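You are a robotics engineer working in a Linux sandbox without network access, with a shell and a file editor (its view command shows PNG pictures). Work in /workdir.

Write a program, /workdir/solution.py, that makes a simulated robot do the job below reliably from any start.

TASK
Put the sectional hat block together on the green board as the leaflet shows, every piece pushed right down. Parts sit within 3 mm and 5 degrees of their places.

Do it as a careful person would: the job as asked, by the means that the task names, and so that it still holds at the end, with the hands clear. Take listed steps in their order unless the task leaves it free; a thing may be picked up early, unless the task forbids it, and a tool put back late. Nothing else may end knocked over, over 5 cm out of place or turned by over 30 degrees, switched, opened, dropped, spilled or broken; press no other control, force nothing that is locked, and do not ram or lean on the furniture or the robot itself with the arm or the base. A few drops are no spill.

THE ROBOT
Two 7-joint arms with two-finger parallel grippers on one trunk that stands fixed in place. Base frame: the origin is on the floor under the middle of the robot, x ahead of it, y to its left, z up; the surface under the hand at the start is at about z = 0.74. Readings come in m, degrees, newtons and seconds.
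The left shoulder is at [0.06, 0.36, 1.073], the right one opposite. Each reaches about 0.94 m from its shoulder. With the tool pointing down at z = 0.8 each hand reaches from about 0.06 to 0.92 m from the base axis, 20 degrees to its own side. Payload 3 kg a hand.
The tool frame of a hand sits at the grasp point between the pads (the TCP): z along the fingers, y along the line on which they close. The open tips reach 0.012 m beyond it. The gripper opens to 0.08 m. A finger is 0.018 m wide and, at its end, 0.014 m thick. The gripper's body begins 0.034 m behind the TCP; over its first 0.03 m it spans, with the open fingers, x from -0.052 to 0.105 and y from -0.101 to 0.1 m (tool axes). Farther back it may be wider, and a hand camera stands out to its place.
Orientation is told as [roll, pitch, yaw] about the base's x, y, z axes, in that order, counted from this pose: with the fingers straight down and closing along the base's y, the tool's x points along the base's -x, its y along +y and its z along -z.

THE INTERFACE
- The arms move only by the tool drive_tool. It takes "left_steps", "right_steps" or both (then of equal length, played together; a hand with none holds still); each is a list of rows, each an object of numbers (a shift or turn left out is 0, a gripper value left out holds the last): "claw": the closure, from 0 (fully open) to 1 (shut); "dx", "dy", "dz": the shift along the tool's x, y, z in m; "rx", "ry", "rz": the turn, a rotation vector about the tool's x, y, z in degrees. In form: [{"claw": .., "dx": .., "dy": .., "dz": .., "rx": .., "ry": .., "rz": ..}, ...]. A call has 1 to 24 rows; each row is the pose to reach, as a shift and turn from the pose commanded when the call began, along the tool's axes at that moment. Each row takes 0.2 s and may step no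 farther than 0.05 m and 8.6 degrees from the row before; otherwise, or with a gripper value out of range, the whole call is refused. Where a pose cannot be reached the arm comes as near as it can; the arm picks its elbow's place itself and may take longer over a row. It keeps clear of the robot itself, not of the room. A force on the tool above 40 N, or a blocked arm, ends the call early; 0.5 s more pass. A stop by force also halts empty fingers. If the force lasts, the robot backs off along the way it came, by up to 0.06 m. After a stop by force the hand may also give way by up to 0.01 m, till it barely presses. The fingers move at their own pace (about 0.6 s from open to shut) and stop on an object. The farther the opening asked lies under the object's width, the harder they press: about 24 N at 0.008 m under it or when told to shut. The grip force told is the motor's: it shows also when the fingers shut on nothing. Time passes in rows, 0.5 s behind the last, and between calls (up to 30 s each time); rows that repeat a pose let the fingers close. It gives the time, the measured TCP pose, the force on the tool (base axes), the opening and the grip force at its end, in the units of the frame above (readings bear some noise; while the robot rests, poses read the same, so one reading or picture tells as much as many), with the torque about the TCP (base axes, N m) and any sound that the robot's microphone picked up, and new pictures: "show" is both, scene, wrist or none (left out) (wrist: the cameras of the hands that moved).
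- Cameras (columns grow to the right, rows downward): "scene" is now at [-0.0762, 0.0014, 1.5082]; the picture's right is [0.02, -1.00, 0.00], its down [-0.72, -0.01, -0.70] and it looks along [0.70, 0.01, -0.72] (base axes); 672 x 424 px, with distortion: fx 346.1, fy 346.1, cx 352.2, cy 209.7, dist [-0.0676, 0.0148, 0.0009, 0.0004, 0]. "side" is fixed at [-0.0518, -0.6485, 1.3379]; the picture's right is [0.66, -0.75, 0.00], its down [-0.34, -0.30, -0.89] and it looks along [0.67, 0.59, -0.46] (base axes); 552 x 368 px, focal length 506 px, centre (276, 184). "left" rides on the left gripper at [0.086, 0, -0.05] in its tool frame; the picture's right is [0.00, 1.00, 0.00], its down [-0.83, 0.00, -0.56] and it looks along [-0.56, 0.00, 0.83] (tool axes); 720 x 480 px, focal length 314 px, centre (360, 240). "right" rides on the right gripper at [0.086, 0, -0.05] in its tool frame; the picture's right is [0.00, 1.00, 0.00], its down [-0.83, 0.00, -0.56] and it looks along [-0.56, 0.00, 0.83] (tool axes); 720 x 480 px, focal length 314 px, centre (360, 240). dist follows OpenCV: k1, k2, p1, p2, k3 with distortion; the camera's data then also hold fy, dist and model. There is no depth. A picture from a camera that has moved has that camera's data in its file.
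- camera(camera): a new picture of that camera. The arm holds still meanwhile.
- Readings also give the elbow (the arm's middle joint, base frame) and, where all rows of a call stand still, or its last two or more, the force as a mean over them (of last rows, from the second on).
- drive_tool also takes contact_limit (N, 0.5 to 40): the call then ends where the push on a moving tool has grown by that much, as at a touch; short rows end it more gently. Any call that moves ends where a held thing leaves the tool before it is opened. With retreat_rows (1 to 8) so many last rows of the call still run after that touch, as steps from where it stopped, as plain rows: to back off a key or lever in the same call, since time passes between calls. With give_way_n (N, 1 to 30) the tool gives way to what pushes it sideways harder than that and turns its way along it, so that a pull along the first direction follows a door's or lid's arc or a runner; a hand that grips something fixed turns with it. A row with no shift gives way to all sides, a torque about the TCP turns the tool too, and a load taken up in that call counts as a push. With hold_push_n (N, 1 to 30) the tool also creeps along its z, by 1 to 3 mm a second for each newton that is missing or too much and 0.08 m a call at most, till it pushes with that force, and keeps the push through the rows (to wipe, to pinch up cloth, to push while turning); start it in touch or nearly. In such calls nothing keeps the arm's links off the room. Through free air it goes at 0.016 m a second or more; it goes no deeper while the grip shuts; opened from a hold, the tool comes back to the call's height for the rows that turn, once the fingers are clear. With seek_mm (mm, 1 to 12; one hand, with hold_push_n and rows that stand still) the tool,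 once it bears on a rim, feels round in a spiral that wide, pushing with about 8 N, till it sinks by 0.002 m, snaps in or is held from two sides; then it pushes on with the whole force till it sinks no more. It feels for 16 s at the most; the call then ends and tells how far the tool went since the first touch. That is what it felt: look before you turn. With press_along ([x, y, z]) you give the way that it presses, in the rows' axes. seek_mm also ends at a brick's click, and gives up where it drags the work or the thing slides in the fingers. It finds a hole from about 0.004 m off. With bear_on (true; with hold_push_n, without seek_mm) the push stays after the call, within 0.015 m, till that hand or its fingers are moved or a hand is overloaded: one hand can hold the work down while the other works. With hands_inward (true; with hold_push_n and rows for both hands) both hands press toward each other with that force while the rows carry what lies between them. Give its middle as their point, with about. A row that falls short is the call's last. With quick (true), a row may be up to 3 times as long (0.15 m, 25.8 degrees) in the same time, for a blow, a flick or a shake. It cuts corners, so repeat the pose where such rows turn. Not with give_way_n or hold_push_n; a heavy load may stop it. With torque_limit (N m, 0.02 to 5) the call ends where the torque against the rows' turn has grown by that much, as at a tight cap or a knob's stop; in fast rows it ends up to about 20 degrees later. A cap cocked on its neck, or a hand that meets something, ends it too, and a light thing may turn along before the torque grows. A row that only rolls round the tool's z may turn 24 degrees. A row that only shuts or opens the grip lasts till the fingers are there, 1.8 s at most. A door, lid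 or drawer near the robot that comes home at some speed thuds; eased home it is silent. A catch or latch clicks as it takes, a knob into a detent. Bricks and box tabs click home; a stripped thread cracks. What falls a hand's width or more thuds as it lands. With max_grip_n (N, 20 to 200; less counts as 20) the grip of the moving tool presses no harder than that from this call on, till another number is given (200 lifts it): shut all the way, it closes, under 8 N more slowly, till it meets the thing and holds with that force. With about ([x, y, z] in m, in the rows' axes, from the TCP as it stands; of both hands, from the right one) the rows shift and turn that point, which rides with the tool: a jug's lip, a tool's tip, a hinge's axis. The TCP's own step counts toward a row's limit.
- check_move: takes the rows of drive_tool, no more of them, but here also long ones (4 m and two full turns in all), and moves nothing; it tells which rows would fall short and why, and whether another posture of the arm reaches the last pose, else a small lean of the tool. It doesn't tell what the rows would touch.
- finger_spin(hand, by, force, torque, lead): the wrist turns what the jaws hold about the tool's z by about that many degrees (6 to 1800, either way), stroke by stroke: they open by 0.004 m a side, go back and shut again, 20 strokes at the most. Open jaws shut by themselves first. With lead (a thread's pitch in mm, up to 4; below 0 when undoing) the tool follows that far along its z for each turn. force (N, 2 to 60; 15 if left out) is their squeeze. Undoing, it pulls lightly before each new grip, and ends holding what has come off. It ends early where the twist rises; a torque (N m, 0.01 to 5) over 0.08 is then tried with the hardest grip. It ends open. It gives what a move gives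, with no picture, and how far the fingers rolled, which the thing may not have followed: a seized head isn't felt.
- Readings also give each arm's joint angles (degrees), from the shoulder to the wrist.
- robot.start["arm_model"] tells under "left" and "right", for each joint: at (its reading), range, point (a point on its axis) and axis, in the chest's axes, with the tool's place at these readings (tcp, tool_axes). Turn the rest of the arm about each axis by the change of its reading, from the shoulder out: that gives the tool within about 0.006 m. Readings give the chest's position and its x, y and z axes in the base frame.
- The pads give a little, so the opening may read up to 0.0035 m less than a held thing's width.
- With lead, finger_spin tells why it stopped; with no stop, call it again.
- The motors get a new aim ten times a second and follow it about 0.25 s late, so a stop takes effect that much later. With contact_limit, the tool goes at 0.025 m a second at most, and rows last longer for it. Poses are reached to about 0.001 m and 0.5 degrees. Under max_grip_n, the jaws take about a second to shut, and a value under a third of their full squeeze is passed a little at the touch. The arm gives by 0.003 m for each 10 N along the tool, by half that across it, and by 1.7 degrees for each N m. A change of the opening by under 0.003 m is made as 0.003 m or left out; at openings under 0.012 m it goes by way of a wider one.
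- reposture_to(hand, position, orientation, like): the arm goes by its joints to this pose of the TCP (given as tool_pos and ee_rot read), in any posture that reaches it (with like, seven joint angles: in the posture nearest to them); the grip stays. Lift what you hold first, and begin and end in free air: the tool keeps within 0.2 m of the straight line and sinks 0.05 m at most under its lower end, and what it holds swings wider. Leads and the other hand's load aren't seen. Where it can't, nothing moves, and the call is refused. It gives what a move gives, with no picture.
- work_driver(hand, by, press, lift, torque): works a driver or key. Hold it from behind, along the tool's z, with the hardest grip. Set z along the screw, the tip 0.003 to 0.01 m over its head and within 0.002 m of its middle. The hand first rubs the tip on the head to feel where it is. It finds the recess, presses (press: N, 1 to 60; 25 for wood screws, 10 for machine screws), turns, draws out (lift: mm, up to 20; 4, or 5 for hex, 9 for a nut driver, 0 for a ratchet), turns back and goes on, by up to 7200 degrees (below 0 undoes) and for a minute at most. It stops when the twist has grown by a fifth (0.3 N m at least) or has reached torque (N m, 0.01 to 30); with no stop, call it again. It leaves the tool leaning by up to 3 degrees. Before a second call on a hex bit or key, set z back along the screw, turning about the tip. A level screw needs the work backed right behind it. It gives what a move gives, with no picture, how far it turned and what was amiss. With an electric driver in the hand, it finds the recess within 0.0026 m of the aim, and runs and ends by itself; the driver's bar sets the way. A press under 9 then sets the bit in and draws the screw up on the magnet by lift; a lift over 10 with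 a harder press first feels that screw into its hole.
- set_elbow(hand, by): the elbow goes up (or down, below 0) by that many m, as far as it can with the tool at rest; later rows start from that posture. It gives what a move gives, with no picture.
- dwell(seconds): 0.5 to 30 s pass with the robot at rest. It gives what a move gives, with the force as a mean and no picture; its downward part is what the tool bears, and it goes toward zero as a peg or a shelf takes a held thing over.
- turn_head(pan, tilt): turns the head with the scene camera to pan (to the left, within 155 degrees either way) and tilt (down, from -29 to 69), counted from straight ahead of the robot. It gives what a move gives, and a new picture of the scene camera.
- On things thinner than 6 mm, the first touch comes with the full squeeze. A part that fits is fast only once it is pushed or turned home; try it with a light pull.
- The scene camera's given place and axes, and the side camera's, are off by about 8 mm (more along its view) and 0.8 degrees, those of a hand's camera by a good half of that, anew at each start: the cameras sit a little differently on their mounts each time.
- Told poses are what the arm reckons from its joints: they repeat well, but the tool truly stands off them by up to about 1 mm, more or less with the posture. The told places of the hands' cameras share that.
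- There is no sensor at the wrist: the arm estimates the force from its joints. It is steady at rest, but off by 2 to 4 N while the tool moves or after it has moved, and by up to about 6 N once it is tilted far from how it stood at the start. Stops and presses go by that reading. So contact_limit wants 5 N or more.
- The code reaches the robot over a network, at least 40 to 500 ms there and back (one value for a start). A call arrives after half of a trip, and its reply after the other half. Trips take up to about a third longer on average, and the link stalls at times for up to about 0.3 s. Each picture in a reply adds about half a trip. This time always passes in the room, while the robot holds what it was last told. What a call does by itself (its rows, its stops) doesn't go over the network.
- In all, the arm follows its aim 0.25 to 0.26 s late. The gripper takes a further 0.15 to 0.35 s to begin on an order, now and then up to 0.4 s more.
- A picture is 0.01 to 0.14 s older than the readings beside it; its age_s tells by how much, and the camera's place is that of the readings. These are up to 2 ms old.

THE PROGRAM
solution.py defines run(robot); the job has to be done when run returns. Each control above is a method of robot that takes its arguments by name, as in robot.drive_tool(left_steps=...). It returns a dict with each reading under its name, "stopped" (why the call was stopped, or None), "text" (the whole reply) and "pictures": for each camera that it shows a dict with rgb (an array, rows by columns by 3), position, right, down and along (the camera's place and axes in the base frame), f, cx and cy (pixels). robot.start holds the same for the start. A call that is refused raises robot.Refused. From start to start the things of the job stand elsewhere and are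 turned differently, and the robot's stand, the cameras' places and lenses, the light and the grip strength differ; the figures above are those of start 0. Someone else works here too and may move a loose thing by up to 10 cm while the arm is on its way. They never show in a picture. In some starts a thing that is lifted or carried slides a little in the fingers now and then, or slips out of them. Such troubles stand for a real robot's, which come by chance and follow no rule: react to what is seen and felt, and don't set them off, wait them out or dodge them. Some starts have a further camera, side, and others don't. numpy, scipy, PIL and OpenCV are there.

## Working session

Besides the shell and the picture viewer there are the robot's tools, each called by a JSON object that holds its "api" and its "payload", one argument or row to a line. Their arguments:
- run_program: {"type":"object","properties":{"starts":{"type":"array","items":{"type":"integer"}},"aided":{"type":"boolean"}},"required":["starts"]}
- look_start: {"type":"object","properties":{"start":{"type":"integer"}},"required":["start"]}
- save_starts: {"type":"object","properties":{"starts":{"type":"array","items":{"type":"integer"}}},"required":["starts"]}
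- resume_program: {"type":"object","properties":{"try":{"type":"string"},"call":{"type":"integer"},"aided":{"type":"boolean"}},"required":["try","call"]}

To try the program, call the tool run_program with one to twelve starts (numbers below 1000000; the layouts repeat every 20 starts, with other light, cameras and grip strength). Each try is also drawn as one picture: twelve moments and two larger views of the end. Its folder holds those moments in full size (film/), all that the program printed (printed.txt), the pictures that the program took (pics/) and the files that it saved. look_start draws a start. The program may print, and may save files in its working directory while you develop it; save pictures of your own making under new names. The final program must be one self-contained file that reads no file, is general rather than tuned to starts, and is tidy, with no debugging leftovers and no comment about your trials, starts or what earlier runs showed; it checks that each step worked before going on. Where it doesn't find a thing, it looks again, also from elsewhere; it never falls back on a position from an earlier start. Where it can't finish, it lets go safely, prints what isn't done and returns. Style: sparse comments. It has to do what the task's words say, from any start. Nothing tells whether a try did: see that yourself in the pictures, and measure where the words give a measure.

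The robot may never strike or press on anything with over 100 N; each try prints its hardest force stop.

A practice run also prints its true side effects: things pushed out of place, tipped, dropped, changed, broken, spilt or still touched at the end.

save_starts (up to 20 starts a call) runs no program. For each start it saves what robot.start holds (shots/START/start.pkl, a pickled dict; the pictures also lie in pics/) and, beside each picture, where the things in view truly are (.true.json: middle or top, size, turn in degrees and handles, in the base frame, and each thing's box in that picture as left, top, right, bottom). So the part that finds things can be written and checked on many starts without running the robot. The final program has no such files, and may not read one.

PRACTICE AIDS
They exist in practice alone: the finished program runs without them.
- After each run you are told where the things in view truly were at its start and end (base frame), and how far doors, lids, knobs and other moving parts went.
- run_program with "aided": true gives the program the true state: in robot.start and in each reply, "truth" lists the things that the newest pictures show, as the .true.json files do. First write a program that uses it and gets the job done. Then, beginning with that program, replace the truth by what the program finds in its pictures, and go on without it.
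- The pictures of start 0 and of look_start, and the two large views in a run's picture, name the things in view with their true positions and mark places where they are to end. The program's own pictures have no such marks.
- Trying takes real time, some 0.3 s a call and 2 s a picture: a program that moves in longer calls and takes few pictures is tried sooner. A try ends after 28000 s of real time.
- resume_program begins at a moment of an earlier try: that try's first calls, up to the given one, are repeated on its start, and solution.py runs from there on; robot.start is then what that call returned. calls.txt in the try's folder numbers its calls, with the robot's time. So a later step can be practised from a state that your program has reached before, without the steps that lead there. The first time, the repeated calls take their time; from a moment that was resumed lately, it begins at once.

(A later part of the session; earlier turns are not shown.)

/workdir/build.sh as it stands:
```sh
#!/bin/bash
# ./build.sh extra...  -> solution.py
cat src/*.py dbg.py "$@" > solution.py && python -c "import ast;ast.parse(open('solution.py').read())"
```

View /workdir/runs/049_start148/film.png

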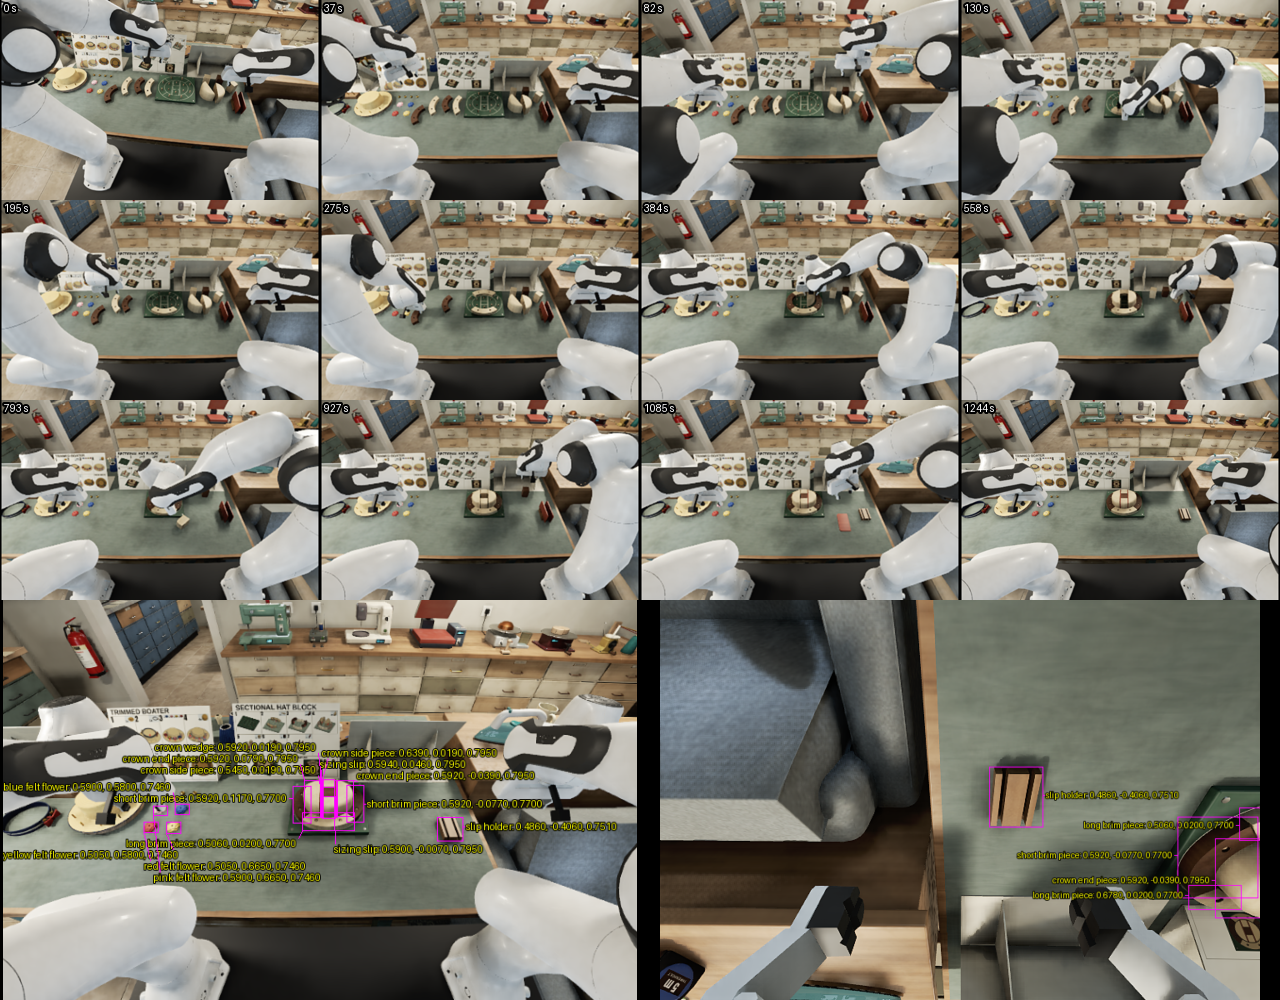

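```bash
cd /workdir && ls runs/049_start148 | head -20 && grep -n -i "stop" runs/049_start148/calls.txt | grep -v "contact" | head -20; head -3 runs/049_start148/calls.txt | cut -c1-300
```

```text
calls.txt
film
film.png
pics
printed.txt
solution.py
1 1.3 s drive_tool
2 4.7 s drive_tool
3 5.7 s drive_tool
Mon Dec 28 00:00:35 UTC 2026 run031: final_v1.py 10/10 unaided starts 100-109
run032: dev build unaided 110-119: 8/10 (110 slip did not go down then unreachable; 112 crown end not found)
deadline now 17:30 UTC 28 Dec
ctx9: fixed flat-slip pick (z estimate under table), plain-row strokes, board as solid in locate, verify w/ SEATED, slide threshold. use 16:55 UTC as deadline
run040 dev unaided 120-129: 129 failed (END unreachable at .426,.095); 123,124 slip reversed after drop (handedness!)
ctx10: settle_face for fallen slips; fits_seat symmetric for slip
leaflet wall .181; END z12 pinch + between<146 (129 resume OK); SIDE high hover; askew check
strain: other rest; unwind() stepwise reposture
```

```bash
cd /workdir; cat runs/049_start148/printed.txt; awk '{printf "%s:%s:%s ", $1,$2,substr($4,1,3)} END{print ""}' runs/049_start148/calls.txt | cut -c1-9000 | tr ' ' '\n' | sed -n 150,420p | tr '\n' ' '; ls runs/049_start148/pics | wc -l; cat dbg.py; cat show.py
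```

```text
Looking again: the long brim piece slipped out of the fingers.
Looking again: the right hand did not get through: stopped in row 1 (right hand): the force on the tool passed its limit at 42 N (the readings are from after the stop); the commanded pose is now the measured one.
Looking again: the crown side piece slipped out of the fingers.
Looking again: the left hand did not get through: out of reach.
Looking again: the crown side piece slipped out of the fingers.
Looking again: the sizing slip slipped out of the fingers.
The hat block is together.
150:273.2:dri 151:273.3:cam 152:275.0:dri 153:275.1:cam 154:276.5:dri 155:277.6:dri 156:280.0:dri 157:281.7:dri 158:281.8:cam 159:283.1:dri 160:286.6:dri 161:289.8:dri 162:289.9:cam 163:291.1:dri 164:294.5:dri 165:295.9:dri 166:297.5:dri 167:298.4:dri 168:299.3:dri 169:300.9:dri 170:303.5:dri 171:304.7:dri 172:306.6:dri 173:306.7:cam 174:309.8:dri 175:310.6:dri 176:310.7:cam 177:312.4:dri 178:312.6:cam 179:314.0:dri 180:315.0:dri 181:317.0:dri 182:318.4:dri 183:318.5:cam 184:319.8:dri 185:323.8:dri 186:327.7:dri 187:331.5:dri 188:332.6:set 189:332.7:cam 190:335.6:dri 191:338.8:dri 192:340.2:dri 193:341.5:dri 194:342.4:dri 195:343.2:dri 196:345.0:dri 197:347.6:dri 198:348.6:dri 199:350.6:dri 200:350.7:cam 201:354.4:dri 202:357.8:dri 203:361.4:dri 204:362.2:dri 205:362.4:cam 206:364.1:dri 207:364.3:cam 208:365.7:dri 209:366.7:dri 210:369.7:dri 211:371.7:dri 212:371.8:cam 213:373.2:dri 214:378.4:dri 215:383.6:dri 216:385.0:set 217:385.1:cam 218:386.3:dri 219:389.9:dri 220:391.6:dri 221:393.4:dri 222:394.3:dri 223:395.1:dri 224:396.9:dri 225:399.5:dri 226:400.5:dri 227:402.2:dri 228:402.4:cam 229:406.0:dri 230:409.4:dri 231:410.2:dri 232:410.3:cam 233:412.0:dri 234:412.1:cam 235:413.6:dri 236:414.6:dri 237:417.6:dri 238:419.5:dri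 239:419.6:cam 240:421.0:dri 241:424.8:dri 242:428.6:dri 243:430.0:set 244:433.8:dri 245:434.9:dri 246:435.9:dri 247:437.2:dri 248:442.4:dri 249:442.5:cam 250:443.6:dri 251:443.8:cam 252:444.9:dri 253:446.5:dri 254:447.9:dri 255:449.6:dri 256:454.2:dri 257:455.5:set 258:459.8:dri 259:459.9:cam 260:463.3:dri 261:463.4:cam 262:466.8:dri 263:466.9:cam 264:470.0:dri 265:471.2:set 266:471.4:cam 267:475.8:dri 268:475.9:cam 269:502.0:dri 270:502.8:dri 271:502.9:cam 272:504.8:dri 273:505.0:cam 274:506.4:dri 275:507.4:dri 276:510.5:dri 277:512.4:dri 278:512.5:cam 279:513.9:dri 280:518.9:dri 281:519.0:cam 282:520.1:dri 283:523.8:dri 284:525.6:dri 285:527.4:dri 286:528.3:dri 287:529.1:dri 288:531.1:dri 289:533.8:dri 290:534.8:dri 291:536.5:dri 292:536.6:cam 293:543.3:dri 294:544.4:set 295:547.6:dri 296:548.4:dri 297:548.6:cam 298:550.3:dri 299:550.4:cam 300:551.8:dri 301:552.8:dri 302:555.8:dri 303:557.7:dri 304:557.9:cam 305:559.1:dri 306:562.5:dri 307:565.7:dri 308:565.9:cam 309:568.0:dri 310:573.1:dri 311:574.3:dri 312:576.1:dri 313:577.0:dri 314:577.8:dri 315:579.8:dri 316:582.4:dri 317:583.4:dri 318:585.2:dri 319:585.3:cam 320:590.7:dri 321:591.5:dri 322:591.6:cam 323:593.3:dri 324:593.4:cam 325:594.9:dri 326:595.9:dri 327:598.9:dri 328:600.8:dri 329:600.9:cam 330:602.2:dri 331:605.8:dri 332:607.0:dri 333:609.1:dwe 334:610.9:dri 335:614.3:dri 336:614.4:cam 337:617.9:dri 338:618.0:cam 339:621.3:dri 340:621.5:cam 341:624.6:dri 342:624.7:cam 343:629.0:dri 344:629.2:cam 345:662.2:dri 346:666.6:dri 347:667.7:set 348:672.4:dri 349:673.3:set 350:674.3:dri 351:674.4:cam 352:676.1:dri 353:676.2:cam 354:677.6:dri 355:678.7:dri 356:680.5:dri 357:681.7:dri 358:682.9:dri 359:684.5:dri 360:686.8:dri 361:690.2:dri 362:692.9:set 363:698.6:dri 364:700.4:set 365:703.9:dri 366:704.1:cam 367:707.7:dri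 368:707.8:cam 369:711.1:dri 370:711.2:cam 371:714.4:dri 372:714.5:cam 373:718.8:dri 374:718.9:cam 375:753.0:dri 376:754.6:set 377:755.4:dri 378:755.6:cam 379:757.2:dri 380:757.4:cam 381:758.8:dri 382:759.8:dri 383:763.0:dri 384:765.2:dri 385:765.3:cam 386:767.2:dri 387:771.9:dri 388:773.7:dri 389:778.0:dri 390:779.8:set 391:783.5:dri 392:784.6:set 393:784.8:cam 394:788.3:dri 395:789.5:set 396:789.6:cam 397:792.9:dri 398:793.0:cam 399:796.1:dri 400:796.3:cam 401:800.2:dri 402:800.3:cam 403:832.3:dri 404:834.3:set 405:835.1:dri 406:835.3:cam 407:837.0:dri 408:837.1:cam 409:838.5:dri 410:839.5:dri 411:842.5:dri 412:844.4:dri 413:844.5:cam 414:847.8:dri 415:854.6:dri 416:856.2:set 417:856.3:cam 418:858.4:dri 419:858.6:cam 420:860.6:dri 306


import pickle, time, traceback
OFF={'long brim piece':90,'short brim piece':0,'crown end piece':0,'crown side piece':90,'crown wedge':90,'sizing slip':0}
SH={s.name:s for s in LEAFLET_ORDER}
def truth_pose(t): return flat_pose(t['centre'][0],t['centre'][1],t['foot_top_z'][0],t['yaw']+OFF[t['name']])
def fmt(p):
    u=untwist(inverse(flat_pose(*p[:3,3],yaw_of(p)))@p)
    return '(%.1f %.1f %.1f) yaw %.1f tilt %.1f %.1f'%(*(p[:3,3]*1000),yaw_of(p),u[3],u[4])
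def mm(u): return np.round(np.array(u)*[1e3,1e3,1e3,1,1,1],1).tolist()
SHOTS=[];CALLS=[0];JL=open('joints.txt','w')
LOG=open('log.txt','w')
def log(*a): print('[%d]'%CALLS[0],*a,file=LOG,flush=True)
class Proxy:
    def __init__(s,robot): s.r=robot;s.start=robot.start;s.Refused=robot.Refused;s.last=None
    def __getattr__(s,name):
        def f(**kw):
            CALLS[0]+=1;s.last=getattr(s.r,name)(**kw)
            for side in ('left','right'):
                if side+'_steps' in kw or kw.get('hand')==side:
                    JL.write('%d %s %s %s %s %s el %s\n'%(CALLS[0],name[:5],side[0],[round(x*1e3) for x in s.last[side+'_tool_pos']],[round(x) for x in s.last[side+'_ee_rot']],[round(x) for x in s.last[side+'_joint angles']],[round(x*1e3) for x in s.last[side+'_elbow']]));JL.flush()
                    for l in s.last['text'].split('\n'):
                        if l.startswith(side+' hand'): log('   short:',l[:200])
            if s.last['stopped']: log('   stop:',s.last['stopped'][:150])
            snd=[l for l in s.last['text'].split('\n') if not l.startswith(('left','right','chest','head','time','stop','taken'))]
            if snd: log('   text:',str(snd)[:300])
            return s.last
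        return f
def st(arm):
    r=arm.reply
    return 'F %s open %.1f t %.0f'%(r[arm.side+'_force'],arm.opening*1000,r['time_s'])
_look=Arm.look
def look(arm):
    import sys
    v=_look(arm);v.truth=arm.robot.last.get('truth');f=sys._getframe(1)
    tag=f.f_code.co_name
    if tag=='look_around': tag=f.f_back.f_code.co_name
    SHOTS.append(dict(call=CALLS[0],tag=tag,side=arm.side,mount=arm.mount,balance=arm.balance,tool=v.tool,opening=arm.opening,truth=v.truth,board=arm.board,
       load=arm.load and (arm.load.piece.shape.name,arm.load.held),pieces=[(p.shape.name,p.pose,p.seat) for p in JOB[0].pieces]))
    return v
Arm.look=look
JOB=[]
def describe(self,plan):
    G=plan.piece.shape.grasps[plan.grasp];e=plan.ending
    log('==',plan.piece.shape.name,'seat',e.seat,plan.arm.side,'cost %.1f'%plan.cost,'G',(G[:3,3]*1e3).round().astype(int).tolist(),'ax',np.abs(G[:3,1]).argmax(),'tool',plan.arm.angles(plan.piece.pose@G).round().astype(int).tolist(),'skew',plan.skew,'AIR '+fmt(plan.air) if plan.air is not None else '','from',fmt(plan.piece.pose))
Job.describe=describe
_go=Arm.go
def go(arm,goal,*a,**k):
    try: _go(arm,goal,*a,**k)
    except Trouble:
        log('   go failed: at',(arm.pose[:3,3]*1e3).round().tolist(),arm.angles(arm.pose).round().tolist(),'goal',(goal[:3,3]*1e3).round().tolist(),arm.angles(goal).round().tolist(),'strain',arm.strain(arm.pose).round(1),arm.strain(goal).round(1),arm.reply[arm.side+'_joint angles']);raise
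Arm.go=go
exec(open('/workdir/dev.py').read())
import sys
# show.py RUN START call... (prefix o for overlays, e.g. o120)
S=shots(R(int(sys.argv[1]),sys.argv[2]));ims=[]
for a in sys.argv[3:]:
    for s in S:
        if s['call']==int(a.lstrip('o')):
            v=load_view(0,s);it=[]
            if a[0]=='o':
                if s['load']: it.append((SH[s['load'][0]],v.tool@s['load'][1]))
                else: it+=[(SH[a],b) for a,b,c in s['pieces']]
            ims.append(draw(v,it,1.25 if len(sys.argv)<8 else .85))
            if v.truth and s['load']:
                p=v.tool@s['load'][1];print(a,fmt(p),[(t['centre'],t['yaw'],t['tilt'],t['foot_top_z']) for t in v.truth if t['name']==s['load'][0] and np.linalg.norm(np.array(t['centre'])-p[:3,3])<.1])
mont(ims,'/workdir/tmp/m.png',2 if len(ims)<5 else 3,True,1)
```

```bash
cd /workdir && ./build.sh aid.py && cat g.sh && cat aid.py | head -60
```

```text
#!/bin/bash
# g.sh RUN [start] : condensed logs
for d in runs/$(printf %03d $1)_start${2:-*}; do echo "=== $d"; awk '/TROUBLE|INJECT|== drag/{t=1} /TROUBLE|INJECT|SLID|failed|forget|cpu|push|== drag|touch -?[0-9]|hand over|AIR|seat None/{print;next} /found/{if(t)print}' $d/log.txt | grep -v -E "go failed|text:" | sed -e 's/ piece//; s/out of the fingers//; s/crown //' | cut -c1-${W:-170}; grep -A12 Traceback $d/printed.txt 2>/dev/null | tail -8; done
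def near_truth(views,shape,pose,d=.03):
    T=[t for v in views for t in (v.truth or []) if t['name']==shape.name]
    T=[t for t in T if np.linalg.norm(np.array(t['centre'])-apply(pose,[0,0,shape.height/2]))<d]
    return min(T,key=lambda t:np.linalg.norm(np.array(t['centre'])-apply(pose,[0,0,shape.height/2]))) if T else None
def terr(t,shape,pose):
    if t is None: return 'none'
    return 'd %s yaw %.1f tilt %s/%.1f'%(((apply(pose,[0,0,shape.height/2])-t['centre'])*1e3).round(1).tolist(),wrap(yaw_of(pose)-t['yaw']-OFF[shape.name],180 if shape is WEDGE else 360),t['tilt'],tilt_of(pose))
def found(self,piece,support,views): log('  found',piece.shape.name,fmt(piece.pose),round(support,2),terr(near_truth(views,piece.shape,piece.pose),piece.shape,piece.pose))
def check_held(self,arm,view):
    p=view.tool@arm.load.held;sh=arm.load.piece.shape
    if view.truth: log('    truth',terr(near_truth([view],sh,p),sh,p))
def check_seated(self,piece,views):
    if views and views[0].truth: log('    seated truth',terr(near_truth(views,piece.shape,piece.pose),piece.shape,piece.pose))
Bench.found,Job.check_held,Job.check_seated=found,check_held,check_seated
_run=run
_init=Job.__init__
def init(self,robot): _init(self,robot);JOB.append(self)
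Job.__init__=init
def run(robot):
    t=time.process_time()
    try: _run(Proxy(robot))
    finally:
        pickle.dump(SHOTS,open('shots.pkl','wb'));log('cpu',time.process_time()-t,'seated',len(JOB[0].seated()))
```

{"api": "run_program", "payload": {
  "starts": [148],
  "aided": true
}}

```text
start 148: the program ran to its end; ended at 717 s after 403 calls; force stops 0; side effects: none; picture: runs/050_start148/film.png
truly, at the start (base frame, m): long brim piece middle [0.577, 0.219, 0.752], turned 1.0 degrees; short brim piece middle [0.59, 0.3, 0.752], turned 90.0 degrees; crown end piece middle [0.557, -0.186, 0.777], turned 116.0 degrees; crown side piece middle [0.68, -0.204, 0.777], turned -101.0 degrees; sizing slip middle [0.486, -0.388, 0.782], turned -90.0 degrees; long brim piece middle [0.572, 0.394, 0.752], turned 2.0 degrees; short brim piece middle [0.49, 0.489, 0.752], turned 83.0 degrees; crown end piece middle [0.558, -0.289, 0.777], turned -89.0 degrees; crown side piece middle [0.63, -0.39, 0.777], turned -142.0 degrees; sizing slip middle [0.486, -0.424, 0.782], turned -90.0 degrees; crown wedge middle [0.68, -0.301, 0.777], turned -96.0 degrees; slip holder middle [0.486, -0.406, 0.751], turned -90.0 degrees; leaflet middle [0.848, 0.184, 0.873], turned -90.0 degrees
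truly, at the end (base frame, m): long brim piece middle [0.506, 0.02, 0.77], turned 90.0 degrees; short brim piece middle [0.592, -0.077, 0.77], turned -91.0 degrees; crown end piece middle [0.592, -0.04, 0.795], turned -90.0 degrees; crown side piece middle [0.545, 0.019, 0.795], turned 90.0 degrees; sizing slip middle [0.591, 0.047, 0.795], turned 90.0 degrees; long brim piece middle [0.678, 0.02, 0.77], turned -90.0 degrees; short brim piece middle [0.593, 0.117, 0.77], turned 90.0 degrees; crown end piece middle [0.592, 0.079, 0.795], turned 90.0 degrees; crown side piece middle [0.639, 0.019, 0.795], turned -90.0 degrees; sizing slip middle [0.591, -0.007, 0.795], turned -90.0 degrees; crown wedge middle [0.593, 0.019, 0.795], turned 90.0 degrees; slip holder middle [0.486, -0.406, 0.751], turned -90.0 degrees; yellow felt flower middle [0.505, 0.58, 0.746], turned -67.0 degrees; red felt flower middle [0.505, 0.665, 0.746], turned -90.0 degrees; blue felt flower middle [0.59, 0.58, 0.746], turned -21.0 degrees; pink felt flower middle [0.59, 0.665, 0.746], turned -44.0 degrees
The hat block is together.
```

```bash
cd /workdir && ls runs/049_start148/pics | sed -n 1,400p | grep png | awk -F_ '$1>=225 && $1<=285' | tr '\n' ' '; ls runs/049_start148/film; cat mont.py | head -20
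```

```text
233_left.png 239_right.png 241_right.png 246_right.png 252_right.png 263_right.png 268_right.png 270_right.png 275_right.png 00_0s.png
01_37s.png
02_82s.png
03_130s.png
04_195s.png
05_275s.png
06_384s.png
07_558s.png
08_793s.png
09_927s.png
10_1085s.png
11_1244s.png
import sys,cv2,numpy as np
def mont(ims,out,cols=2,rot=True,scale=1):
    ims=[cv2.resize(i[::-1,::-1] if rot else i,None,fx=scale,fy=scale,interpolation=cv2.INTER_CUBIC if scale>1 else cv2.INTER_AREA) for i in ims]
    h=max(i.shape[0] for i in ims); w=max(i.shape[1] for i in ims)
    rows=(len(ims)+cols-1)//cols
    M=np.zeros((rows*h,cols*w,3),np.uint8)
    for k,i in enumerate(ims):
        if i.ndim==2: i=np.dstack([i]*3)
        M[k//cols*h:k//cols*h+i.shape[0],k%cols*w:k%cols*w+i.shape[1]]=i
    cv2.imwrite(out,M)
if __name__=='__main__':
    mont([cv2.imread(f) for f in sys.argv[4:]],sys.argv[1],int(sys.argv[2]),True,float(sys.argv[3]))
```

```bash
cd /workdir && ls runs/049_start148/pics | grep png | tr '\n' ' ' | cut -c1-2600; grep -c cam runs/049_start148/calls.txt; awk '$4=="camera"{n++; if($1>=228 && $1<=285) printf "%s->%d ", $1, n}' runs/049_start148/calls.txt
```

```text
000_left.png 000_right.png 000_scene.png 000_side.png 006_scene.png 008_left.png 011_left.png 013_left.png 016_left.png 018_left.png 021_left.png 023_left.png 026_left.png 028_left.png 031_left.png 035_right.png 038_right.png 041_right.png 044_right.png 047_right.png 049_right.png 052_right.png 054_right.png 057_right.png 059_right.png 064_right.png 067_right.png 073_right.png 080_right.png 094_right.png 100_left.png 102_left.png 108_left.png 114_left.png 117_left.png 120_left.png 122_left.png 124_left.png 128_left.png 130_left.png 135_left.png 141_left.png 152_right.png 154_right.png 159_right.png 163_right.png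 175_right.png 179_left.png 182_left.png 187_left.png 192_left.png 204_left.png 207_left.png 209_left.png 214_left.png 221_left.png 233_left.png 239_right.png 241_right.png 246_right.png 252_right.png 263_right.png 268_right.png 270_right.png 275_right.png 286_right.png 288_right.png 297_left.png 299_left.png 301_left.png 304_left.png 306_left.png 310_left.png 312_left.png 317_left.png 320_left.png 332_left.png 337_right.png 339_right.png 345_right.png 349_right.png 360_right.png 364_right.png 366_right.png 371_right.png 378_right.png 380_right.png 382_right.png 385_right.png 387_right.png 395_left.png 397_left.png 411_right.png 413_right.png 415_right.png 417_right.png 419_right.png 424_right.png 426_right.png 431_right.png 439_right.png 442_right.png 445_right.png 447_right.png 449_right.png 454_right.png 456_right.png 461_right.png 465_right.png 467_right.png 469_right.png 480_right.png 482_right.png 487_right.png 491_right.png 502_right.png 507_right.png 509_right.png 514_right.png 518_right.png 520_right.png 531_right.png 536_left.png 540_right.png 542_right.png 547_right.png 552_left.png 554_right.png 568_right.png 571_left.png 577_right.png 579_right.png 584_right.png 590_right.png 593_right.png 595_right.png 597_right.png 600_right.png 603_left.png 606_right.png 610_right.png 612_right.png 617_right.png 622_right.png 625_left.png 630_left.png 645_left.png 649_right.png 651_left.png 665_left.png 668_left.png 670_left.png 672_left.png 
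148
228->57 232->58 234->59 239->60 249->61 251->62 259->63 261->64 263->65 266->66 268->67 271->68 273->69 278->70 281->71 
```

```bash
cd /workdir && python - <<'E'
import glob,cv2,json,numpy as np
from mont import mont
F=[f for f in sorted(glob.glob('runs/049_start148/pics/*.png')) if 'scene' not in f and '/000' not in f]
print(len(F))
for n in range(55,73):
    j=json.load(open(F[n-1][:-4]+'.json'));print(n,F[n-1][-14:],{k:(np.round(v,3).tolist() if k in('position',) else v) for k,v in j.items() if k in('position','time_s')})
E
cat runs/049_start148/pics/239_right.json | head -c 600
```

```text
148
55 /246_right.png {'position': [0.478, -0.225, 0.842]}
56 /252_right.png {'position': [0.677, -0.029, 0.902]}
57 /263_right.png {'position': [0.631, -0.04, 0.99]}
58 /268_right.png {'position': [0.471, -0.29, 0.968]}
59 /270_right.png {'position': [0.47, -0.291, 0.893]}
60 /275_right.png {'position': [0.47, -0.291, 0.842]}
61 /286_right.png {'position': [0.371, -0.065, 0.862]}
62 /288_right.png {'position': [0.37, -0.067, 0.878]}
63 s/297_left.png {'position': [0.319, -0.009, 1.045]}
64 s/299_left.png {'position': [0.385, 0.014, 1.049]}
65 s/301_left.png {'position': [0.369, 0.006, 1.049]}
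66 s/304_left.png {'position': [0.381, 0.024, 1.049]}
67 s/306_left.png {'position': [0.278, 0.184, 0.979]}
68 s/310_left.png {'position': [0.372, 0.109, 0.968]}
69 s/312_left.png {'position': [0.371, 0.108, 0.894]}
70 s/317_left.png {'position': [0.371, 0.108, 0.843]}
71 s/320_left.png {'position': [0.505, 0.07, 0.902]}
72 s/332_left.png {'position': [0.551, 0.079, 0.992]}
{"position": [0.4796, -0.2243, 0.9683], "right": [-0.4383, 0.8988, -0.0006], "down": [0.7453, 0.3638, 0.5587], "along": [0.5024, 0.2445, -0.8294], "f": 313.5, "cx": 360.0, "cy": 240.0, "age_s": 0.02}
```

```bash
cd /workdir && P=runs/049_start148/pics; python mont.py tmp/m.png 3 0.6 $P/263_right.png $P/268_right.png $P/275_right.png $P/286_right.png $P/288_right.png $P/297_left.png; grep -n "==" runs/050_start148/log.txt | cut -c1-190; awk '$1>=205 && $1<=240' runs/050_start148/joints.txt | cut -c1-140
```

```text
16:[47] == long brim piece seat 180 right cost 0.5 G [10, 0, 16] ax 0 tool [0, 0, -6] skew 0  from (577.1 219.9 739.7) yaw 90.1 tilt 0.0 0.0
30:[76] == long brim piece seat 0 left cost 5.8 G [-2, 53, 16] ax 0 tool [27, 3, -5] skew 0  from (572.5 394.3 739.8) yaw 91.5 tilt 0.0 -0.0
43:[104] == short brim piece seat 90 left cost 0.0 G [12, 0, 16] ax 0 tool [-8, 0, 0] skew 0  from (490.0 489.4 739.9) yaw 82.3 tilt 0.0 -0.0
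55:[129] == short brim piece seat -90 left cost 1.4 G [12, 0, 25] ax 0 tool [0, 0, 0] skew 0  from (590.4 300.1 739.8) yaw 89.8 tilt -0.0 0.0
70:[158] == crown end piece seat -90 left cost 0.2 G [0, 0, 52] ax 0 tool [-154, 0, 0] skew 0  from (557.1 -186.6 740.2) yaw 116.0 tilt -0.0 -0.0
81:[183] == crown end piece seat 90 right cost 0.2 G [0, 0, 52] ax 0 tool [1, 0, 0] skew 0  from (558.0 -289.1 740.4) yaw -89.1 tilt 0.0 -0.0
98:[215] == crown side piece seat 0 right cost 0.0 G [2, 0, 52] ax 0 tool [38, 0, 0] skew 0  from (628.0 -390.5 740.2) yaw -51.7 tilt 0.0 0.0
109:[240] == crown side piece seat None right cost 5.1 G [1, 0, 52] ax 1 tool [-11, 0, 0] skew 0  from (679.6 -205.2 740.0) yaw -10.8 tilt 0.0 -0.0
119:[262] == crown side piece seat 180 left cost 0.0 G [2, 0, 52] ax 0 tool [-210, 0, 0] skew 0  from (371.4 20.6 740.0) yaw 60.0 tilt 0.0 0.0
133:[294] == crown wedge seat 0 right cost 4.3 G [0, 0, 74] ax 1 tool [-7, -1, -6] skew 0  from (679.3 -301.4 739.9) yaw 173.2 tilt 0.0 0.0
148:[328] == sizing slip seat -90 right cost 3.6 G [0, 0, 76] ax 0 tool [-1, 0, 0] skew 0  from (484.6 -423.6 745.2) yaw -90.6 tilt -0.0 0.0
160:[362] == sizing slip seat 90 right cost 3.6 G [0, 0, 76] ax 0 tool [-1, 0, 0] skew 0  from (484.8 -387.7 745.3) yaw -90.6 tilt -0.0 -0.0
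205 drive r [594, 68, 872] [0, 2, 179] [26, 38, 15, 96, -14, 47, -132] el [281, -230, 1275]
206 drive r [595, 78, 831] [0, 2, 179] [27, 43, 14, 94, -16, 44, -130] el [295, -218, 1250]
207 drive r [594, 78, 830] [0, 2, 179] [27, 43, 14, 94, -16, 44, -130] el [294, -216, 1249]
208 drive r [595, 78, 856] [0, 2, 179] [27, 40, 15, 94, -15, 47, -130] el [288, -222, 1262]
209 drive r [595, 78, 866] [0, 2, 179] [26, 40, 15, 94, -15, 48, -130] el [285, -223, 1266]
210 drive r [591, 72, 871] [0, 0, 179] [25, 38, 16, 95, -14, 48, -132] el [284, -229, 1271]
211 drive r [591, 72, 871] [0, 0, 179] [25, 38, 16, 95, -14, 49, -132] el [284, -229, 1271]
212 drive r [592, 71, 845] [0, 0, 179] [26, 41, 14, 94, -13, 46, -132] el [290, -222, 1259]
213 drive r [592, 72, 867] [0, 0, 179] [26, 39, 15, 95, -13, 48, -132] el [284, -227, 1270]
214 drive r [558, 79, 928] [0, 10, 179] [30, 27, 14, 106, -19, 42, -123] el [235, -236, 1319]
216 drive r [630, -392, 918] [0, 0, 38] [12, 16, -15, 122, 7, 42, -46] el [226, -348, 1354]
217 drive r [630, -392, 918] [0, 0, 38] [12, 16, -16, 122, 6, 42, -46] el [226, -347, 1354]
219 drive r [629, -392, 843] [0, 0, 38] [10, 25, -13, 123, 10, 34, -48] el [266, -342, 1326]
221 drive r [630, -391, 838] [0, 0, 38] [10, 25, -13, 123, 10, 33, -48] el [268, -343, 1324]
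222 drive r [630, -391, 838] [0, 0, 38] [10, 25, -13, 123, 10, 33, -48] el [268, -343, 1324]
223 drive r [630, -392, 792] [0, 0, 38] [8, 31, -11, 121, 12, 28, -50] el [294, -342, 1300]
224 drive r [630, -392, 792] [0, 0, 38] [8, 31, -11, 121, 12, 28, -49] el [294, -341, 1300]
226 drive r [629, -392, 811] [0, 0, 38] [9, 29, -12, 122, 11, 30, -49] el [283, -342, 1311]
227 drive r [603, -181, 854] [0, 0, 60] [24, 23, -6, 123, 4, 35, -45] el [245, -285, 1331]
228 drive r [637, 20, 903] [0, 0, 89] [31, 35, 3, 93, -2, 52, -54] el [272, -228, 1283]
230 drive r [637, 20, 903] [0, 0, 89] [31, 35, 3, 93, -2, 52, -54] el [272, -228, 1283]
231 drive r [641, 20, 810] [0, 0, 89] [32, 45, 2, 91, -2, 44, -55] el [298, -209, 1238]
232 drive r [640, 20, 810] [0, 0, 89] [32, 45, 2, 91, -1, 44, -55] el [298, -210, 1238]
233 drive r [641, 20, 856] [0, 0, 89] [32, 40, 2, 92, -2, 48, -55] el [287, -218, 1260]
234 drive r [640, 20, 864] [0, 0, 89] [32, 40, 2, 92, -2, 49, -55] el [285, -219, 1264]
235 drive r [636, 19, 870] [0, 0, 89] [32, 38, 2, 94, -2, 48, -55] el [279, -221, 1271]
236 drive r [636, 19, 870] [0, 0, 89] [32, 38, 2, 94, -2, 48, -55] el [279, -221, 1271]
237 drive r [636, 20, 845] [0, 0, 89] [32, 41, 2, 93, -2, 46, -55] el [287, -217, 1259]
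238 drive r [635, 20, 867] [0, 0, 89] [32, 38, 2, 94, -2, 48, -55] el [281, -221, 1270]
239 drive r [638, 53, 927] [0, 10, 89] [38, 41, 0, 78, -8, 67, -48] el [273, -196, 1258]
```

View /workdir/tmp/m.png

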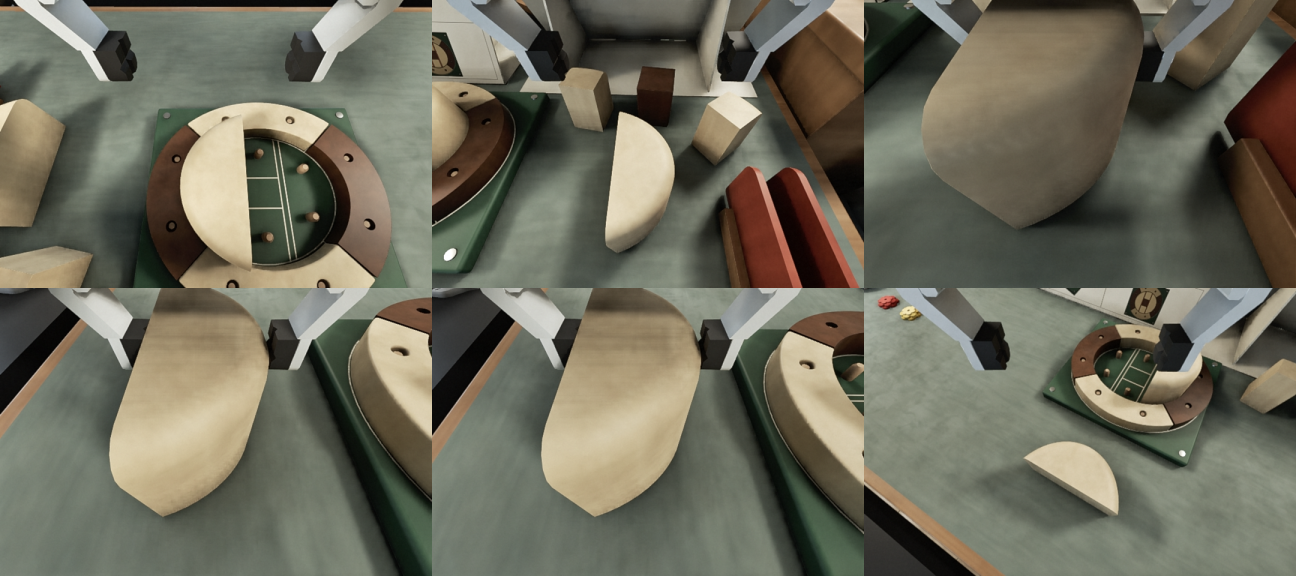

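```bash
cd /workdir && grep -h "SLID" runs/0{32,39,40,43}_start*/log.txt | cut -c1-150 | head -40; grep -n "SLID" src/h_job.py; grep -h "stop:" runs/0{32,39,40,43}_start*/log.txt | grep -i "passed its limit" | cut -c1-130 | head -20
```

```text
[342]   held [0.1, 0.1, -0.2, 0.3, -0.1, -0.1] 0.61 [0.3, 0.2, -0.6, 0.4, -0.4, -0.1] 0.7 SLID
[341]   held [0.1, 0.2, 0.5, 0.6, -0.8, -0.2] 0.57 [-0.1, -0.1, 6.1, 0.5, -0.6, -0.1] 0.74 SLID
[246]   held [0.9, -0.1, 0.5, 0.4, -0.4, 0.5] 0.37 [0.4, -0.1, 1.0, 4.5, -0.4, 2.4] 0.84 SLID
[156]   held [-0.0, 0.0, -0.0, 0.2, -0.0, -0.1] 0.25 [7.1, 2.3, -5.1, -1.5, 4.3, 0.9] 0.35 SLID
[162]   held [-0.8, -0.5, 1.6, 1.2, 0.4, 1.6] 0.12 [1.5, 1.3, -2.6, -4.2, 3.6, -0.2] 0.42 SLID
[170]   held [0.1, 0.1, -0.4, -0.4, -0.6, -0.0] 0.11 [0.7, -0.2, 0.2, 1.0, 3.3, 0.9] 0.49 SLID
[178]   held [-1.5, 0.5, -2.3, 1.3, -1.7, -0.9] 0.1 [1.0, -0.2, -1.0, 0.3, 1.8, 0.9] 0.52 SLID
[411]   held [0.6, 0.1, 0.4, 0.1, 0.0, 0.0] 0.5 [1.0, -0.2, -2.6, -2.5, 0.5, 0.1] 0.76 SLID
[241]   held [0.7, -0.1, 0.8, 0.3, -0.5, 0.5] 0.42 [0.1, -0.0, 1.5, 4.9, -0.4, 2.0] 0.9 SLID
[311]   held [-1.1, -0.4, 0.6, 0.3, -1.8, -0.3] 0.24 [-0.9, 0.3, 6.2, 1.9, 1.5, -1.0] 0.7 SLID
[299]   held [-0.1, -0.0, -0.1, -0.0, 0.3, -0.0] 0.01 [6.5, -0.5, 20.9, 1.6, 10.8, -0.6] 0.87 SLID
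[417]   held [0.1, -0.0, -0.0, -0.0, 0.2, 0.0] 0.26 [-0.7, 0.0, 5.1, 0.0, 0.2, 0.1] 0.71 SLID
[96]   held [0.0, -0.0, -0.2, -0.1, -1.5, -0.3] 0.56 [0.0, -0.0, -0.3, -0.1, -1.5, -0.2] 0.64 SLID
[183]   held [0.2, -0.2, 0.3, 0.3, -0.0, -0.4] 0.22 [1.4, 0.0, 3.9, -0.1, 0.2, -0.1] 0.77 SLID
[280]   held [0.2, -0.1, 0.1, -0.0, -0.5, -0.2] 0.03 [8.1, -0.0, 19.6, 0.1, 2.4, -0.6] 0.94 SLID
[458]   held [0.0, 0.1, 0.0, -0.0, -0.3, -0.2] 0.72 [-3.0, -0.1, 0.4, 0.0, 0.3, 0.1] 0.82 SLID
[483]   held [-0.0, 0.1, -0.1, 0.1, 0.1, 0.0] 0.43 [2.6, -0.1, 3.6, 0.0, 0.2, -0.0] 0.6 SLID
[520]   held [0.0, 0.0, -0.2, 0.0, 1.1, -0.1] 0.4 [0.2, 0.3, -1.1, 2.3, 2.5, 0.4] 0.8 SLID
[572]   held [-0.0, 0.0, 0.1, 0.2, -0.0, -0.0] 0.73 [-3.0, -0.1, 0.5, 0.2, 0.6, 0.3] 0.84 SLID
[622]   held [-0.0, -0.1, 0.1, -0.0, -0.3, -0.1] 0.74 [-3.1, -0.3, 0.5, -0.3, 0.3, 0.1] 0.83 SLID
[199]   held [-0.3, -0.1, 0.9, 0.1, -0.3, 0.6] 0.55 [3.6, -0.1, 1.0, -0.0, -0.4, 3.2] 0.75 SLID
[381]   held [-0.2, -0.2, -0.4, 0.0, 0.1, -0.1] 0.12 [-18.7, -0.3, 20.4, -0.2, 0.1, 1.3] 0.82 SLID
[407]   held [0.5, -0.0, -0.1, 0.3, -0.6, 0.0] 0.18 [2.8, 0.3, 5.8, 1.9, 0.0, 0.1] 0.7 SLID
[634]   held [0.1, 0.1, -0.7, -0.4, 0.3, -0.2] 0.79 [-1.8, 0.1, -1.8, -0.4, -0.2, -0.2] 0.93 SLID
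[652]   held [-0.4, -0.1, -0.6, 0.2, 0.5, 0.0] 0.41 [-0.2, -0.0, -1.2, 2.0, 0.3, 0.5] 0.75 SLID
[308]   held [-0.4, 0.4, 0.5, -0.5, -0.3, 0.2] 0.18 [-2.1, 0.0, -0.1, -6.2, 0.2, 0.9] 0.67 SLID
[115]   held [0.3, 0.2, 0.1, -0.3, 0.3, 0.6] 0.09 [10.7, -0.2, 18.4, 0.3, 0.2, -3.6] 0.9 SLID
[334]   held [-0.0, 0.0, -0.0, -0.0, -0.2, 0.0] 0.12 [-14.4, -0.7, 21.0, 0.4, -6.1, 4.1] 0.62 SLID
250:            mm(untwist(inverse(view.tool) @ other @ inverse(held))), round(better, 2), "SLID" * int(better > max(support + 0.08, min(1.7 * support, 0.5))))
[445]    stop: stopped in row 5 (right hand): the force on the tool passed its limit at 40 N (the readings are from after the stop
[460]    stop: stopped in row 11 (right hand): the force on the tool passed its limit at 40 N (the readings are from after the sto
[461]    stop: stopped in row 10 (right hand): the force on the tool passed its limit at 40 N (the readings are from after the sto
[613]    stop: stopped in row 11 (left hand): the force on the tool passed its limit at 40 N (the readings are from after the stop
[636]    stop: stopped in row 7 (left hand): the force on the tool passed its limit at 40 N (the readings are from after the stop)
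[393]    stop: stopped in row 5 (left hand): the force on the tool passed its limit at 40 N (the readings are from after the stop)
[188]    stop: stopped in row 5 (right hand): the force on the tool passed its limit at 40 N (the readings are from after the stop
[204]    stop: stopped in row 17 (right hand): the force on the tool passed its limit at 40 N (the readings are from after the sto
[253]    stop: stopped in row 15 (right hand): the force on the tool passed its limit at 40 N (the readings are from after the sto
[264]    stop: stopped in row 11 (left hand): the force on the tool passed its limit at 40 N (the readings are from after the stop
[265]    stop: stopped in row 6 (left hand): the force on the tool passed its limit at 40 N (the readings are from after the stop)
[295]    stop: stopped in row 5 (left hand): the force on the tool passed its limit at 40 N (the readings are from after the stop)
[341]    stop: stopped in row 5 (left hand): the force on the tool passed its limit at 40 N (the readings are from after the stop)
```

```bash
cd /workdir && for f in runs/0{39,40,43}_start*/log.txt; do if grep -q "passed its limit at 4" $f; then echo "## $f"; grep -B3 -A2 "passed its limit at 4" $f | cut -c1-150; fi; done | head -90
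```

```text
## runs/040_start124/log.txt
[247]   press -0.3 F [-2.1, -1.5, 7.9] open 0.0 t 459
[250]   inspect [-0.0, -0.2, 0.0, 0.0, 0.0, 0.0] 0.54
[250] == crown side piece seat 180 right cost 3.8 G [2, 0, 57] ax 0 tool [-91, 24, -1] skew 0  from (669.0 -445.0 740.1) yaw -1.4 tilt -0.0 -0.0
[253]    stop: stopped in row 15 (right hand): the force on the tool passed its limit at 40 N (the readings are from after the stop); the commanded po
[253] TROUBLE the right hand did not get through: stopped in row 15 (right hand): the force on the tool passed its limit at 40 N (the readings are fro
[266]   found crown side piece (669.1 -444.7 740.1) yaw -1.3 tilt 0.0 0.0 0.85 none
[266] == crown side piece seat None right cost 5.2 G [9, 0, 52] ax 1 tool [-1, 0, 0] skew 0  from (669.1 -444.7 740.1) yaw -1.3 tilt 0.0 0.0
## runs/040_start129/log.txt
[249]   dragged [-30.2, 7.6, -5.3, 0.5, 0.1, -0.0] F [-2.8, 0.0, 17.9] open 0.0 t 585
[261]   found crown end piece (452.4 72.8 814.9) yaw 149.0 tilt -7.8 -179.8 0.84 none
[261] == drag crown end piece left [ 0.008 -0.029  0.   ] 0.0 from (452.4 72.8 814.9) yaw 149.0 tilt -7.8 -179.8
[264]    stop: stopped in row 11 (left hand): the force on the tool passed its limit at 40 N (the readings are from after the stop); the commanded pos
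[264]   touch 0.6 F [-0.6, -1.6, -0.1] open 9.3 t 625
[265]    stop: stopped in row 6 (left hand): the force on the tool passed its limit at 40 N (the readings are from after the stop); the commanded pose
[265]   dragged [-10.6, -2.8, -0.4, -0.1, -0.2, -0.2] F [-0.2, -0.8, 1.4] open 0.0 t 627
[276]   found crown end piece (453.1 71.5 814.9) yaw 127.1 tilt 27.1 -177.9 0.84 none
--
[291] == drag crown end piece left [0.029 0.008 0.   ] 0.0 from (459.4 93.8 814.9) yaw -59.2 tilt -176.2 -36.8
[294]    stop: stopped in row 11 (left hand): the force on the tool changed by as much as was asked; the commanded pose now lies on the row's line, as
[294]   touch 0.5 F [0.8, -1.6, 0.0] open 0.0 t 706
[295]    stop: stopped in row 5 (left hand): the force on the tool passed its limit at 40 N (the readings are from after the stop); the commanded pose
[295]   dragged [-3.3, 8.2, -0.7, 0.1, -0.0, -0.1] F [-0.8, -0.4, 2.7] open 9.9 t 708
[306]   found crown end piece (459.9 93.2 814.9) yaw -78.2 tilt -168.0 -64.6 0.83 none
--
[337] == drag crown end piece left [ 0.016 -0.058  0.   ] 0.0 from (435.0 84.5 814.4) yaw 136.8 tilt -8.8 -179.8
[340]    stop: stopped in row 11 (left hand): the force on the tool changed by as much as was asked; the commanded pose now lies on the row's line, as
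[340]   touch 1.0 F [0.9, -1.5, 0.8] open 0.0 t 829
[341]    stop: stopped in row 5 (left hand): the force on the tool passed its limit at 40 N (the readings are from after the stop); the commanded pose
[341]   dragged [-8.6, -2.0, -0.9, 0.1, -0.0, -0.1] F [-0.9, -0.7, 4.2] open 9.9 t 831
[352]   found crown end piece (435.2 83.5 814.5) yaw 143.2 tilt -18.7 -179.0 0.83 none
```

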